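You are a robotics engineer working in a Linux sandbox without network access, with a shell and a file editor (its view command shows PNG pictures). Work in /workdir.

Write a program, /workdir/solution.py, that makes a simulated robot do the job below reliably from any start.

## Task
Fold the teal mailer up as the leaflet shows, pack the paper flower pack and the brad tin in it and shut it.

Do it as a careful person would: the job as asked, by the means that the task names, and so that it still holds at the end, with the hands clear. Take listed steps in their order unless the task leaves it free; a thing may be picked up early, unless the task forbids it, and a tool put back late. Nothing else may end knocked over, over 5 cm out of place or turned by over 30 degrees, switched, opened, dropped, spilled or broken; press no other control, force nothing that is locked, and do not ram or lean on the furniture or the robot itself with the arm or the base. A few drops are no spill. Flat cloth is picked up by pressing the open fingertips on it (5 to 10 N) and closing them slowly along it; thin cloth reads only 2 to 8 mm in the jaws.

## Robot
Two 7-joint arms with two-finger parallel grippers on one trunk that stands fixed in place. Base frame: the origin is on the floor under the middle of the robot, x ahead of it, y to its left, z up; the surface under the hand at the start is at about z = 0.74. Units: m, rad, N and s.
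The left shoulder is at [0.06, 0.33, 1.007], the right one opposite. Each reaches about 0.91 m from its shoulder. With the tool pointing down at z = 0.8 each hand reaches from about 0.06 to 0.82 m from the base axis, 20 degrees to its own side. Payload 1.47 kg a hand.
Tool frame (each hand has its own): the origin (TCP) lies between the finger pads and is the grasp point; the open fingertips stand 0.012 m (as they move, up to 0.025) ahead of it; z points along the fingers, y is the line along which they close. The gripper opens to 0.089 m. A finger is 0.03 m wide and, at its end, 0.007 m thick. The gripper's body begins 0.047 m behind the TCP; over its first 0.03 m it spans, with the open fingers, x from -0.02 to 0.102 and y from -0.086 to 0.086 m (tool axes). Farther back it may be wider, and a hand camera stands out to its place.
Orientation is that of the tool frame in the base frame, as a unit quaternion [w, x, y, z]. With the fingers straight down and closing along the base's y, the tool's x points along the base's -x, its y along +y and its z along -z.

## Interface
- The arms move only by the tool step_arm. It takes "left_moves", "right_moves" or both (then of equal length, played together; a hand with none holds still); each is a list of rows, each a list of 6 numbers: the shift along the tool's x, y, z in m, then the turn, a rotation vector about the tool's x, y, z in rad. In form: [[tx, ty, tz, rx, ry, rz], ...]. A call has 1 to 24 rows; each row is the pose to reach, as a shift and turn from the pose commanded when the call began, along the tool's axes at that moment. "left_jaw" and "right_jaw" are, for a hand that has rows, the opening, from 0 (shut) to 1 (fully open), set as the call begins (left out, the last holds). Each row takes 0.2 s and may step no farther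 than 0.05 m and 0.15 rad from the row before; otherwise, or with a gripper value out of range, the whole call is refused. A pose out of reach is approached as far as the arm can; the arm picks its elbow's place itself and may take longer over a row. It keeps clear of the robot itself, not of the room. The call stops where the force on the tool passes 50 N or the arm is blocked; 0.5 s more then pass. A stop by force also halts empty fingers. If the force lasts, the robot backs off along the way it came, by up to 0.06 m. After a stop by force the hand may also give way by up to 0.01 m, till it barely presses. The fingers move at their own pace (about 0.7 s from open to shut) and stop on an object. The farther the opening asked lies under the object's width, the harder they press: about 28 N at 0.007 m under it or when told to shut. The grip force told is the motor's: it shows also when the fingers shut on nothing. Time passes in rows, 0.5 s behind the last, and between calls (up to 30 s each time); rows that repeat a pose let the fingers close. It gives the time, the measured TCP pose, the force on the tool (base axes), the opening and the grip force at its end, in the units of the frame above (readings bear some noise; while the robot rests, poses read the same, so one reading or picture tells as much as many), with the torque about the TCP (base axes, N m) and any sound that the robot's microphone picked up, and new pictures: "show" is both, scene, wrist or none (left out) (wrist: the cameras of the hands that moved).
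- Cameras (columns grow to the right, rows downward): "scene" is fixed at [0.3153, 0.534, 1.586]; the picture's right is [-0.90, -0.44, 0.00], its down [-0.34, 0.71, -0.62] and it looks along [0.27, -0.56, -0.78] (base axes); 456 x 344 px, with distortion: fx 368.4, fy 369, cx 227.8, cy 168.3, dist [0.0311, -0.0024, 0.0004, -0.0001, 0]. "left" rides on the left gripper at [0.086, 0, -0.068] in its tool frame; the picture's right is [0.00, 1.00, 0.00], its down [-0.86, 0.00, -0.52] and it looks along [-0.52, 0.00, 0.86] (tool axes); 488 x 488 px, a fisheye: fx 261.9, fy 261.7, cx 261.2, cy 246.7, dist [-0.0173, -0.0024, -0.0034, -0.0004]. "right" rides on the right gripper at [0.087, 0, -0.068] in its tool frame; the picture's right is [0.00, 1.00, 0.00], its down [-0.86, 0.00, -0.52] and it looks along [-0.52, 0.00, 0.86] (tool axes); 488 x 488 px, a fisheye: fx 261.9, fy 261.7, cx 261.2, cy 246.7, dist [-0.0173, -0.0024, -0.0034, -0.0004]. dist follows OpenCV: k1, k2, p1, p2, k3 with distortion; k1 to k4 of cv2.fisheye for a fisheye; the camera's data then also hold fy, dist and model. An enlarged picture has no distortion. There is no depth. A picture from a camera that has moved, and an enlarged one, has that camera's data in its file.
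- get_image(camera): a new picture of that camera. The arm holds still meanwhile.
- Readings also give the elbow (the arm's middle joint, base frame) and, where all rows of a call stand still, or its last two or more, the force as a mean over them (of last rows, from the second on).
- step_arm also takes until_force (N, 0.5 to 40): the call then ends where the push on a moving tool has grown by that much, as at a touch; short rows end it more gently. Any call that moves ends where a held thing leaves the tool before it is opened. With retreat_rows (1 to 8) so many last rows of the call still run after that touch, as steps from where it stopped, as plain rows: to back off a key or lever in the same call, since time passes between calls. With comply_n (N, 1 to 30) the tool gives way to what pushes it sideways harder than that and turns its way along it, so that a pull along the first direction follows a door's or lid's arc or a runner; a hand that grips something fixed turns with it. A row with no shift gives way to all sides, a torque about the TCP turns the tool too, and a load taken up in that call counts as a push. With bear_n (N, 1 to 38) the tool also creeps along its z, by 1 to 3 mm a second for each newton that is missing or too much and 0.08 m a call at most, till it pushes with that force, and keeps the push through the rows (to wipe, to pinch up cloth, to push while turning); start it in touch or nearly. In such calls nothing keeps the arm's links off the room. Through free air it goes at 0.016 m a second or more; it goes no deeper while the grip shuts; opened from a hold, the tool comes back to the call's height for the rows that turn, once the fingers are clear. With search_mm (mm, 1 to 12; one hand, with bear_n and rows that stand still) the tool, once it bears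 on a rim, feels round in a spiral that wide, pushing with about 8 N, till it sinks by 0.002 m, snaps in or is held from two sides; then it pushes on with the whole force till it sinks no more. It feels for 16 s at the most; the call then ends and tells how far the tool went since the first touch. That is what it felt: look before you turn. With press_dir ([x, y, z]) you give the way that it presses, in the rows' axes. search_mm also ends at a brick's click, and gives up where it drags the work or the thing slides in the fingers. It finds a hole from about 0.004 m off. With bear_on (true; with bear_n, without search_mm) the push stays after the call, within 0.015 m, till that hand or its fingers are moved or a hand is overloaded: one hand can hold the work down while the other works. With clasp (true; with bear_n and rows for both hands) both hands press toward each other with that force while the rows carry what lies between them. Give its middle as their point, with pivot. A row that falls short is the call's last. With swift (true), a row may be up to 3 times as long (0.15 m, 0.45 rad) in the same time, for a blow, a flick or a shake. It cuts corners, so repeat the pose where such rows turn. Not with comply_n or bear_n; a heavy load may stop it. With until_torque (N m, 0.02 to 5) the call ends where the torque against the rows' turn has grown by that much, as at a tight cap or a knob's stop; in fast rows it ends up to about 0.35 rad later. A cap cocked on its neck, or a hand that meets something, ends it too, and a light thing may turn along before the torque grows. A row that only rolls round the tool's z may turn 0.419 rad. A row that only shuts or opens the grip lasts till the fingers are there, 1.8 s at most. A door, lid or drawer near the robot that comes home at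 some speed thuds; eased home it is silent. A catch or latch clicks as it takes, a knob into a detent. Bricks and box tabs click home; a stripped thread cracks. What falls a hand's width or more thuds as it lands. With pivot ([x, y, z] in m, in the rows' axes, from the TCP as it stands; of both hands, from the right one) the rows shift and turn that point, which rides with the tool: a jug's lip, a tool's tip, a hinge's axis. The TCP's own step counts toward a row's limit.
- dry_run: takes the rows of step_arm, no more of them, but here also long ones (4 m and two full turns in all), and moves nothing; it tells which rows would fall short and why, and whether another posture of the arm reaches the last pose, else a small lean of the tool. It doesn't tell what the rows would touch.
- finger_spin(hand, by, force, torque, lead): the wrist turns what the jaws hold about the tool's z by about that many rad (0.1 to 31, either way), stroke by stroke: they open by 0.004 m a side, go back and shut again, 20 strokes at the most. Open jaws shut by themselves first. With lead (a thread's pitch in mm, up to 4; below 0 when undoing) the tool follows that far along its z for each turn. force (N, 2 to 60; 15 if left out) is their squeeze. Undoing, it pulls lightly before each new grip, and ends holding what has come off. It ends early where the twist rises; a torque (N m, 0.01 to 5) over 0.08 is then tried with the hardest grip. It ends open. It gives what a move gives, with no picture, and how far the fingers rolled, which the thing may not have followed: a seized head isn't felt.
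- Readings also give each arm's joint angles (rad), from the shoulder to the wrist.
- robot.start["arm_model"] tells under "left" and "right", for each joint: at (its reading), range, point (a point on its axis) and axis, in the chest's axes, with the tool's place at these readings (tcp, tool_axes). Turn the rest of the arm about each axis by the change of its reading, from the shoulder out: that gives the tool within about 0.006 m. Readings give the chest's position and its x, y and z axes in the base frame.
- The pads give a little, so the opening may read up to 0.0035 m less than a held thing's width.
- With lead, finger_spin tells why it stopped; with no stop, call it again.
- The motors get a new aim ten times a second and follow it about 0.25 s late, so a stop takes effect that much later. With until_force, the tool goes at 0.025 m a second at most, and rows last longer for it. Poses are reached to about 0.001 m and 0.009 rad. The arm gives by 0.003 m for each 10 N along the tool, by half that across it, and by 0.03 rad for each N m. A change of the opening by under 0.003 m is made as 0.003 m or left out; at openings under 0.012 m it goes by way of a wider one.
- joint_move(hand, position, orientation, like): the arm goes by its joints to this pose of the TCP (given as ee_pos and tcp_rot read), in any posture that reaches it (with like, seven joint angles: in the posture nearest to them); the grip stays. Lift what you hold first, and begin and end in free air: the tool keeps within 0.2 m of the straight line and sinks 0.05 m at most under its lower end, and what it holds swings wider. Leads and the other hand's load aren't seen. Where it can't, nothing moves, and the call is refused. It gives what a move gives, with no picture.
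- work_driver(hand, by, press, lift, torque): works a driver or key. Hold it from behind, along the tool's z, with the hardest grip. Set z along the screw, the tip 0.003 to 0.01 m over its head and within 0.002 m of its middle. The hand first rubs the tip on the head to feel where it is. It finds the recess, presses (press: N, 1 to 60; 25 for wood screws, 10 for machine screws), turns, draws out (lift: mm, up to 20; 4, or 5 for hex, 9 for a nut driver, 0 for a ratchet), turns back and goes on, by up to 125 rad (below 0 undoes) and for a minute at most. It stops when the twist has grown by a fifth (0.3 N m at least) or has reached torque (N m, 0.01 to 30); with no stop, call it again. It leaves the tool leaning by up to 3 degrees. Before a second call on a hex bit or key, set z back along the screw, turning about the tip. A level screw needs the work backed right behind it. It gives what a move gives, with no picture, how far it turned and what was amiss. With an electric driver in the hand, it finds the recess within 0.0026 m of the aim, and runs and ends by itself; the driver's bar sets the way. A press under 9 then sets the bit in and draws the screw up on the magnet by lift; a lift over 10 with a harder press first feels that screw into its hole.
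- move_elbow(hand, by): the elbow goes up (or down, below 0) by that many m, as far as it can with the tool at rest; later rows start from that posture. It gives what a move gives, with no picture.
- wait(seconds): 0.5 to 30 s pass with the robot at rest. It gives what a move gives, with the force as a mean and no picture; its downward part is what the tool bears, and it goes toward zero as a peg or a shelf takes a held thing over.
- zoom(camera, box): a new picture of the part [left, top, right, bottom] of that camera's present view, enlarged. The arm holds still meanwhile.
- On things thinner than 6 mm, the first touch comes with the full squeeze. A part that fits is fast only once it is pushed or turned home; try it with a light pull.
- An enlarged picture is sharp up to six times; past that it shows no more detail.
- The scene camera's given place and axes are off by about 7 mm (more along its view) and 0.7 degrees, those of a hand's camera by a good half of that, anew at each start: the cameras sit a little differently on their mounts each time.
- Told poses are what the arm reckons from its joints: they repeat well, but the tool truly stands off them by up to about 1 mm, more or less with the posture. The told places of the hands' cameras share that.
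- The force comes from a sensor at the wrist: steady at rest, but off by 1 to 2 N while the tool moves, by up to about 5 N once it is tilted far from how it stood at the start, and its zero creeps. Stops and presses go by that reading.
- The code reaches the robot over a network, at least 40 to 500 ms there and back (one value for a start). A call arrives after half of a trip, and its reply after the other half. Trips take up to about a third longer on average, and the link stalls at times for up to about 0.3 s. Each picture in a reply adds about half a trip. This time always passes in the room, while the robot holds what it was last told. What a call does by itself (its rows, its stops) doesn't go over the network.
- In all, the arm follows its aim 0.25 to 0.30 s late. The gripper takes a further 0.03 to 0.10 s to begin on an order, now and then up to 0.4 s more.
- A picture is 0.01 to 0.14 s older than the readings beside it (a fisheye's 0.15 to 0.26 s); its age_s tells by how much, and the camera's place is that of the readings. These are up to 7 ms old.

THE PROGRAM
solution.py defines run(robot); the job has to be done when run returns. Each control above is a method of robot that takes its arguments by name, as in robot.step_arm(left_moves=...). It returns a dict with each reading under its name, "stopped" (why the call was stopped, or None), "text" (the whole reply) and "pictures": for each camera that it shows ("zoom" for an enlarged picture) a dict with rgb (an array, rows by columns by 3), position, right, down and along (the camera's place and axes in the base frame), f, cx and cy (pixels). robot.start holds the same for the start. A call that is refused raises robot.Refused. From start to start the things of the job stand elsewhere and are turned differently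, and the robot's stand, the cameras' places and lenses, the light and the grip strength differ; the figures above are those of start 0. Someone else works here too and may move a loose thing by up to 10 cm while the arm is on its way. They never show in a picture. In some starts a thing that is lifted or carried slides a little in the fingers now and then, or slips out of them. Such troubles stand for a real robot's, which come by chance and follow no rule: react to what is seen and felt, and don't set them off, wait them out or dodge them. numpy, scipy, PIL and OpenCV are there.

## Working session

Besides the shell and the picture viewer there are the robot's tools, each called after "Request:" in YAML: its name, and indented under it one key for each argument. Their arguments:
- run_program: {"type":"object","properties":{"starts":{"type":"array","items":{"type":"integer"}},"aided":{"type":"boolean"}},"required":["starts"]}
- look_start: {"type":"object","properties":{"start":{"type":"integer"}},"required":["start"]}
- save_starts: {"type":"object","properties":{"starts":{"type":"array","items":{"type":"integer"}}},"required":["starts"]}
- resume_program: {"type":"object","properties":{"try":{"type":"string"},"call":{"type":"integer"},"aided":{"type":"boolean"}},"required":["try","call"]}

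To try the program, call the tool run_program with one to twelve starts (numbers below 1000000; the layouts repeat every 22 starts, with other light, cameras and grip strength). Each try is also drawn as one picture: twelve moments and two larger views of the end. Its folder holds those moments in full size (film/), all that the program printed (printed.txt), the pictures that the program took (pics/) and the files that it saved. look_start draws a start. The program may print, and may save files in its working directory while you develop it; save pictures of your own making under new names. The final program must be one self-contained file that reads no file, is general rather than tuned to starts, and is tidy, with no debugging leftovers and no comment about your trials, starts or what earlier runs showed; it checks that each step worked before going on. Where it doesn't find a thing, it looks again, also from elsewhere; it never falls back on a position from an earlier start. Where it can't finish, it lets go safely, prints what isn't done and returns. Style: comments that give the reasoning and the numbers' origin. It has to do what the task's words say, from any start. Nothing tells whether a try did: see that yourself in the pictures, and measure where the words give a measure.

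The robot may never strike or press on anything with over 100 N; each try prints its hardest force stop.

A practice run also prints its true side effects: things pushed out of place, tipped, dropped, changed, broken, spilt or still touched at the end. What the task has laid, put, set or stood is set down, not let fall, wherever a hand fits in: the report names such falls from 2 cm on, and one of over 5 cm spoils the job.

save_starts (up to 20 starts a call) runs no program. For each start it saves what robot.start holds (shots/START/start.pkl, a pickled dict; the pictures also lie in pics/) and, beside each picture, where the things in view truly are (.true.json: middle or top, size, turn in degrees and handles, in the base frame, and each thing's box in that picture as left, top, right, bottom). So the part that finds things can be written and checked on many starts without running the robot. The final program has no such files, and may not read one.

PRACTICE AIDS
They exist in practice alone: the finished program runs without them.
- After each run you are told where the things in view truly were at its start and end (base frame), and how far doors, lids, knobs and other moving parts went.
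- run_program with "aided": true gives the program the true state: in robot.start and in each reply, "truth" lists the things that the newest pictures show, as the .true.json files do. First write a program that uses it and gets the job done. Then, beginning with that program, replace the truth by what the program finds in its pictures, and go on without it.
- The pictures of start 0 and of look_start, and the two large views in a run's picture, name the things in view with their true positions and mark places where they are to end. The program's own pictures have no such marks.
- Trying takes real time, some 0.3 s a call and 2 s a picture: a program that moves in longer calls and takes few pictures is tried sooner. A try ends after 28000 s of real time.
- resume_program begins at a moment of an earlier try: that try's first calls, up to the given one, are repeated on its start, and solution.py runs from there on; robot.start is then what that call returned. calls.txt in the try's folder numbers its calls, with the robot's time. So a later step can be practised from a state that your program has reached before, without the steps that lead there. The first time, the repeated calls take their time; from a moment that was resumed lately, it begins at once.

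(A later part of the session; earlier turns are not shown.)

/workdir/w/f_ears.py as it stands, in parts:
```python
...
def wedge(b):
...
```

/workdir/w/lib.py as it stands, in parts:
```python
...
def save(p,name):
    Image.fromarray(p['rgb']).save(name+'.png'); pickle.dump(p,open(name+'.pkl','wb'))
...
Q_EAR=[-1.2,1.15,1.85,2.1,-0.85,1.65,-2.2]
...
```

View /workdir/w/a.png

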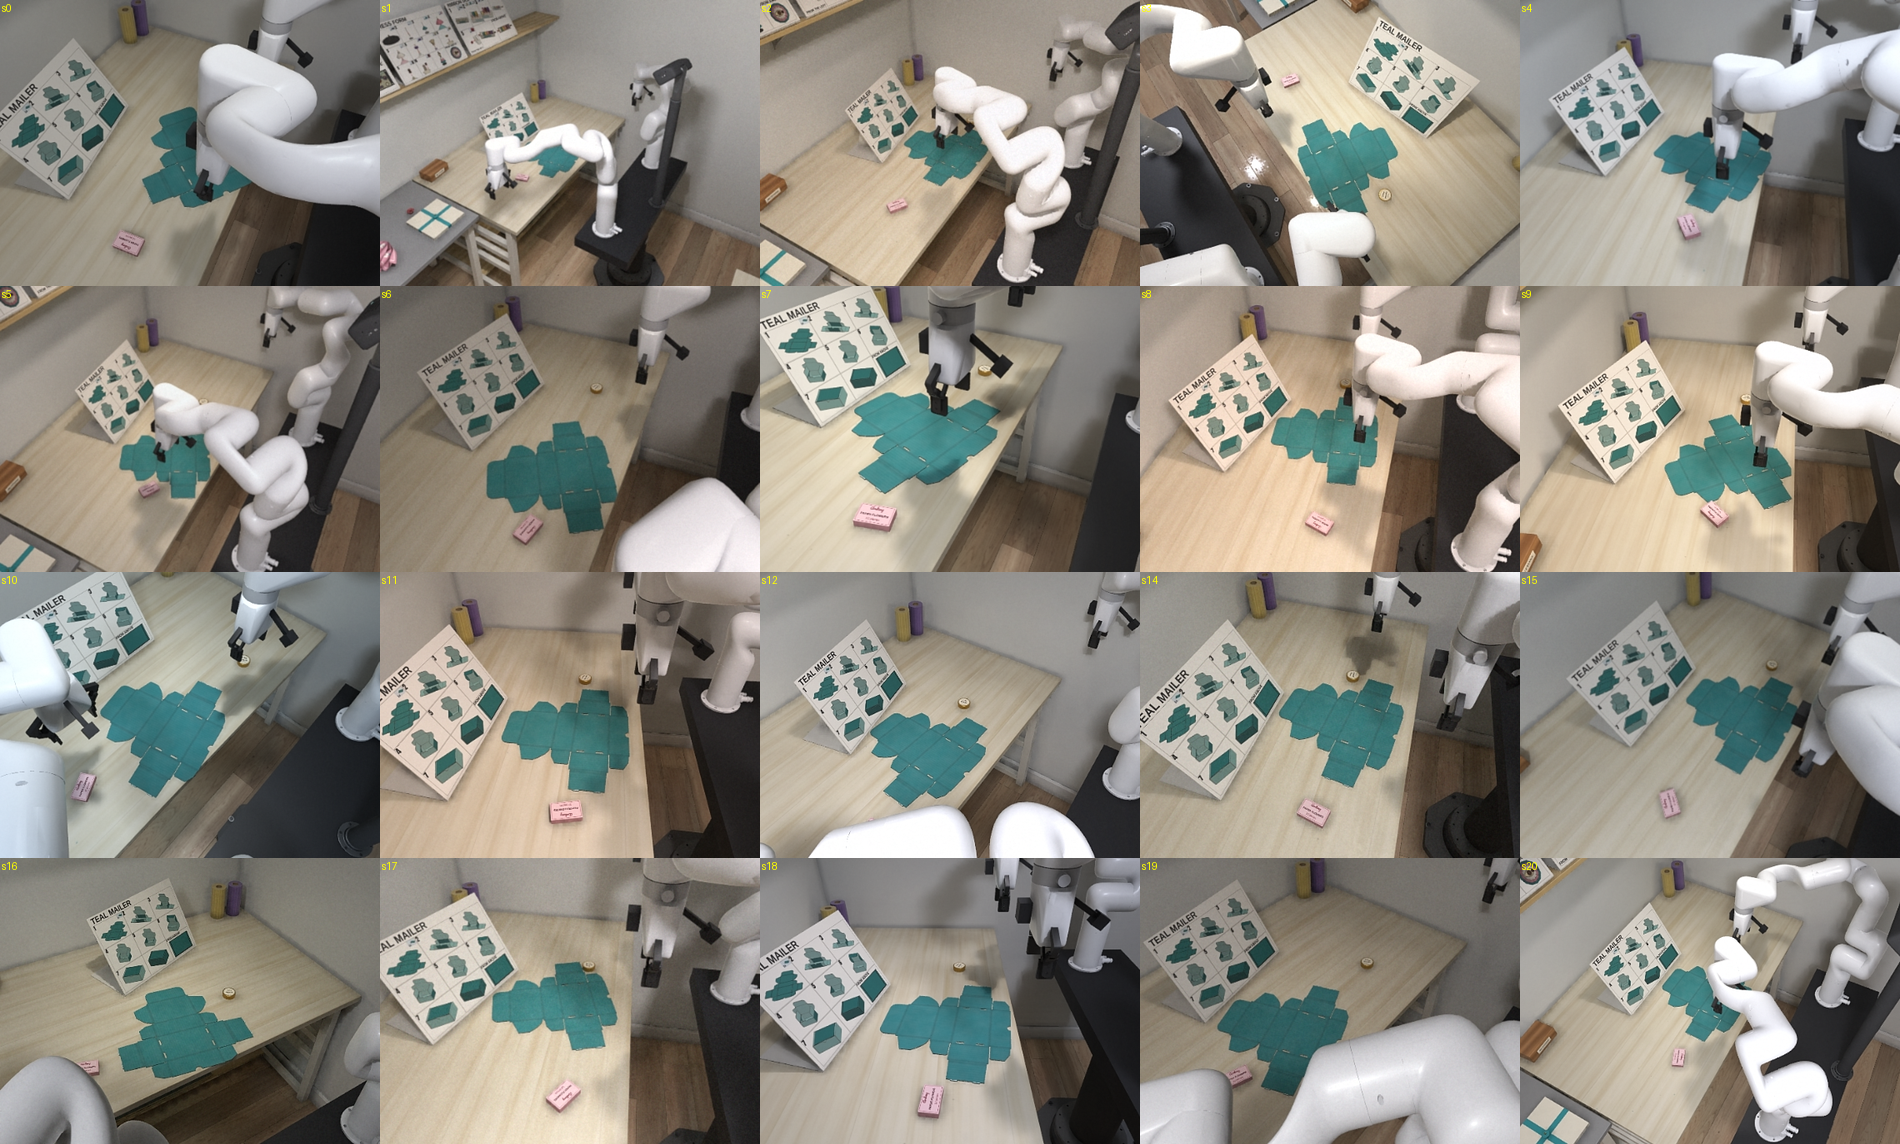

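```bash
cd /workdir
python3 - <<'E'
import json,numpy as np,cv2
from PIL import Image
tiles={'paper flower pack':[],'brad tin':[]}
for s in range(22):
    for c in ('left','right'):
        im=np.array(Image.open(f'shots/{s}/pics/000_{c}.png').convert('RGB'))
        for t in json.load(open(f'shots/{s}/pics/000_{c}.true.json'))['things']:
            if t['name'] in tiles:
                l,tp,r,b=t['box']; cx,cy=(l+r)//2,(tp+b)//2
                if 32<cx<456 and 32<cy<456 and r-l>22: tiles[t['name']].append(cv2.resize(im[cy-32:cy+32,cx-32:cx+32],(128,128),interpolation=cv2.INTER_CUBIC))
rows=[]
for k,v in tiles.items():
    print(k,len(v)); v=(v+[v[0]*0]*20)[:20]; rows+=[np.hstack(v[:10]),np.hstack(v[10:])]
Image.fromarray(np.vstack(rows)).save('w/a.png')
import pickle
for s in range(22):
    d=pickle.load(open(f'shots/{s}/start.pkl','rb')); print(s,np.round(d['left_ee_pos'],2),np.round(d['right_ee_pos'],2),end=' | ' if s%2==0 else '\n')
p=d['pictures']['left']; print({k:v for k,v in p.items() if k!='rgb'})
print([ (pickle.load(open(f'shots/{s}/start.pkl','rb'))['pictures']['left']['rgb'].shape[0],round(pickle.load(open(f'shots/{s}/start.pkl','rb'))['pictures']['left']['f']),pickle.load(open(f'shots/{s}/start.pkl','rb'))['pictures']['left'].get('model')) for s in range(22)])
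E
cat w/fake.py
```

```text
"kinematic stand-in: python w/fake.py [x y th] runs solution.py, warns on joint limits / reach / row sizes"
import sys,io,contextlib; sys.path.insert(0,'/workdir/w')
from lib import *
class Fake:
    class Refused(Exception): pass
    def __init__(s,x=.446,y=-.016,th=6,n=13):
        s.st=pickle.load(open(f'/workdir/shots/{n}/start.pkl','rb')); s.M=s.st['arm_model']; s.t=0; s.n=0
        s.q={h:np.array(s.M[h]['at']) for h in s.M}; s.cmd={h:fk(s.M[h],s.q[h])[:2] for h in s.M}; s.g={h:.0888 for h in s.M}
        s.truth=[dict(name='teal mailer',centre=[x,y,.742],yaw=th-90,tilt=0)]
        s.start={**s.st,**s.read()}; s.log=[]
    def read(s):
        r=dict(stopped=None,text='',time=s.t,truth=s.truth,pictures={**s.st['pictures'],'zoom':s.st['pictures']['scene']})
        for h in s.M:
            p,R=s.cmd[h]; r.update({h+'_ee_pos':list(p),h+'_tcp_rot':R2q(R),h+'_wrist_force':[0,0,0],h+'_torque':[0,0,0],h+'_finger_gap':s.g[h],h+'_grasp_force':0,h+'_joint angles':list(s.q[h])})
        return r
    def warn(s,m):
        import inspect
        ln=[f.lineno for f in inspect.stack() if f.filename.endswith('solution.py')][::-1]
        s.log.append(f'call {s.n} line {ln[:3]}: {m}')
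    def step_arm(s,**k):
        s.n+=1
        for h in s.M:
            rows=k.get(h+'_moves')
            if rows is None: continue
            assert 1<=len(rows)<=24
            if h+'_jaw' in k: assert 0<=k[h+'_jaw']<=1; s.g[h]=k[h+'_jaw']*.0888
            p0,R0=s.cmd[h]; rg=np.array(s.M[h]['range']); bad=None
            for r in rows:
                p,R=p0+R0@V(*r[:3]),R0@rv(r[3:]); pp,Rp=s.cmd[h]; w=Rot.from_matrix(Rp.T@R).as_rotvec()
                assert np.linalg.norm(p-pp)<=.05 and (np.linalg.norm(w)<=.15 or np.linalg.norm(w[:2])<1e-3),'row too long'
                for f in (.5,1):
                    q,e=ik(s.M[h],pp+(p-pp)*f,Rp@rv(w*f),s.q[h],it=30); dq=np.abs(q-s.q[h]).max(); s.q[h]=q
                    m=min((q-rg[:,0]).min(),(rg[:,1]-q).min())
                    if e>1e-3 or m<.08 or dq>.35: bad=f'{h} e{e:.3f} dq{dq:.2f} q{np.round(q,2).tolist()}'
                s.cmd[h]=p,R
            if bad: s.warn(bad)
            n=len(rows)
        s.t+=n*.2+.8; return s.read()
    def joint_move(s,hand,position,orientation,like=None):
        s.n+=1; p,R=V(*position),q2R(orientation); q,e=ik(s.M[hand],p,R,like or s.q[hand]); rg=np.array(s.M[hand]['range'])
        if e>1e-3 or min((q-rg[:,0]).min(),(rg[:,1]-q).min())<.05: s.warn(f'joint_move {hand} e{e:.3f} {np.round(q,2).tolist()}')
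        s.q[hand]=q; s.cmd[hand]=p,R; s.t+=4; return s.read()
    def get_image(s,**k): s.n+=1; s.t+=.5; return s.read()
    zoom=wait=dry_run=get_image
if __name__=='__main__':
    import os,importlib.util
    f=Fake(*map(float,sys.argv[1:])); os.makedirs('/tmp/fk',exist_ok=True); os.chdir('/tmp/fk')
    sp=importlib.util.spec_from_file_location('solution','/workdir/solution.py'); m=importlib.util.module_from_spec(sp); sp.loader.exec_module(m)
    with contextlib.redirect_stdout(io.StringIO()): m.run(f)
    print('\n'.join(f.log)); print('fake ok: calls',f.n,'time',round(f.t))Traceback (most recent call last):
  File "<stdin>", line 9, in <module>
KeyError: 'box'
```

View /workdir/w/a.png

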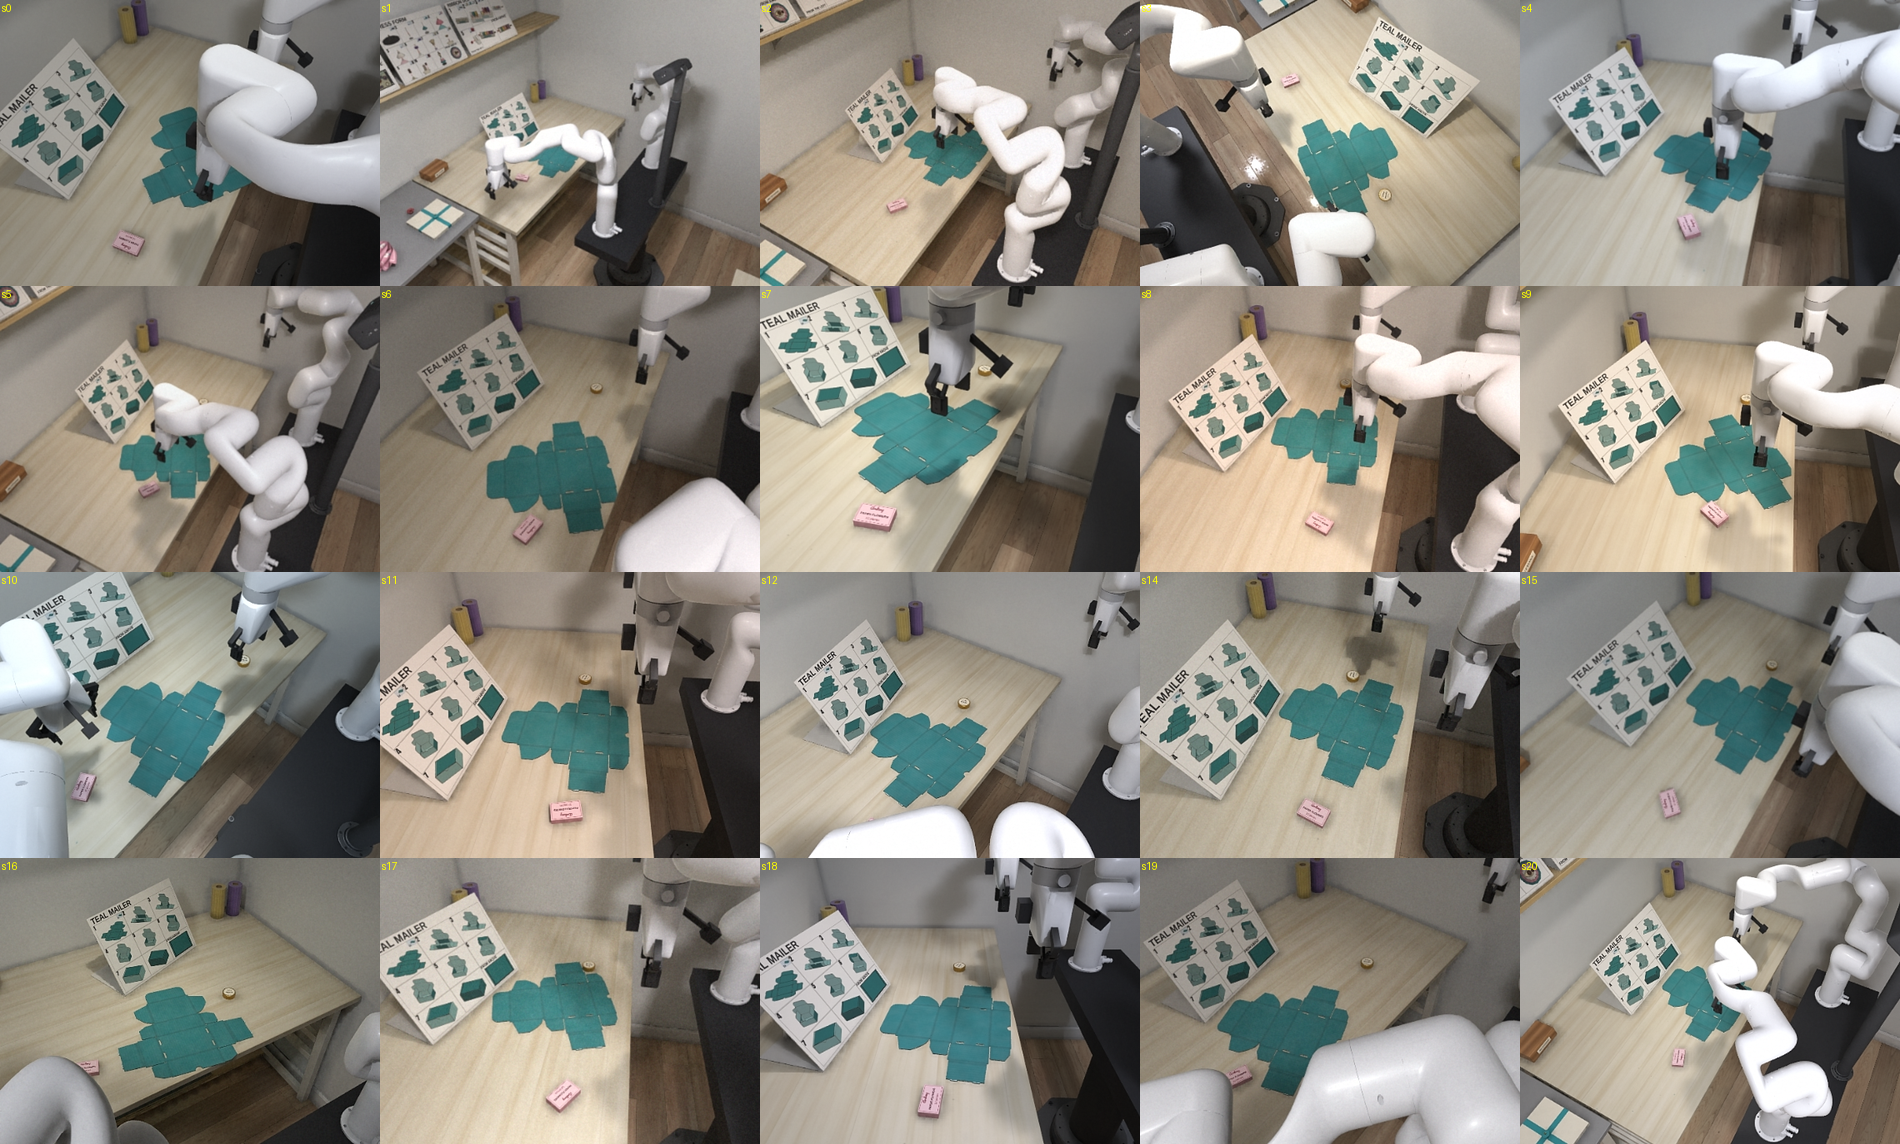

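```bash
cd /workdir; ls; ls w
```

```text
__pycache__
pics
runs
shots
solution.py
start0
w
a.png
b.png
e1.py
e10.py
e11.py
e12.py
e13.py
e14.py
e15.py
e16.py
e17.py
e18.py
e19.py
e2.py
e20.py
e21.py
e22.py
e3.py
e4.py
e5.py
e6.py
e7.py
e8.py
e9.py
f_ears.py
f_lid.py
f_press.py
f_shut.py
f_side.py
fake.py
geo.py
k2.py
k3.py
k4.py
k5.py
kin.py
last.sh
lay.py
lib.py
m_left0.png
m_left1.png
m_right0.png
m_right1.png
m_scene0.png
m_scene1.png
mk.sh
model.py
mont.py
ortho.py
plan.py
summ.py
```

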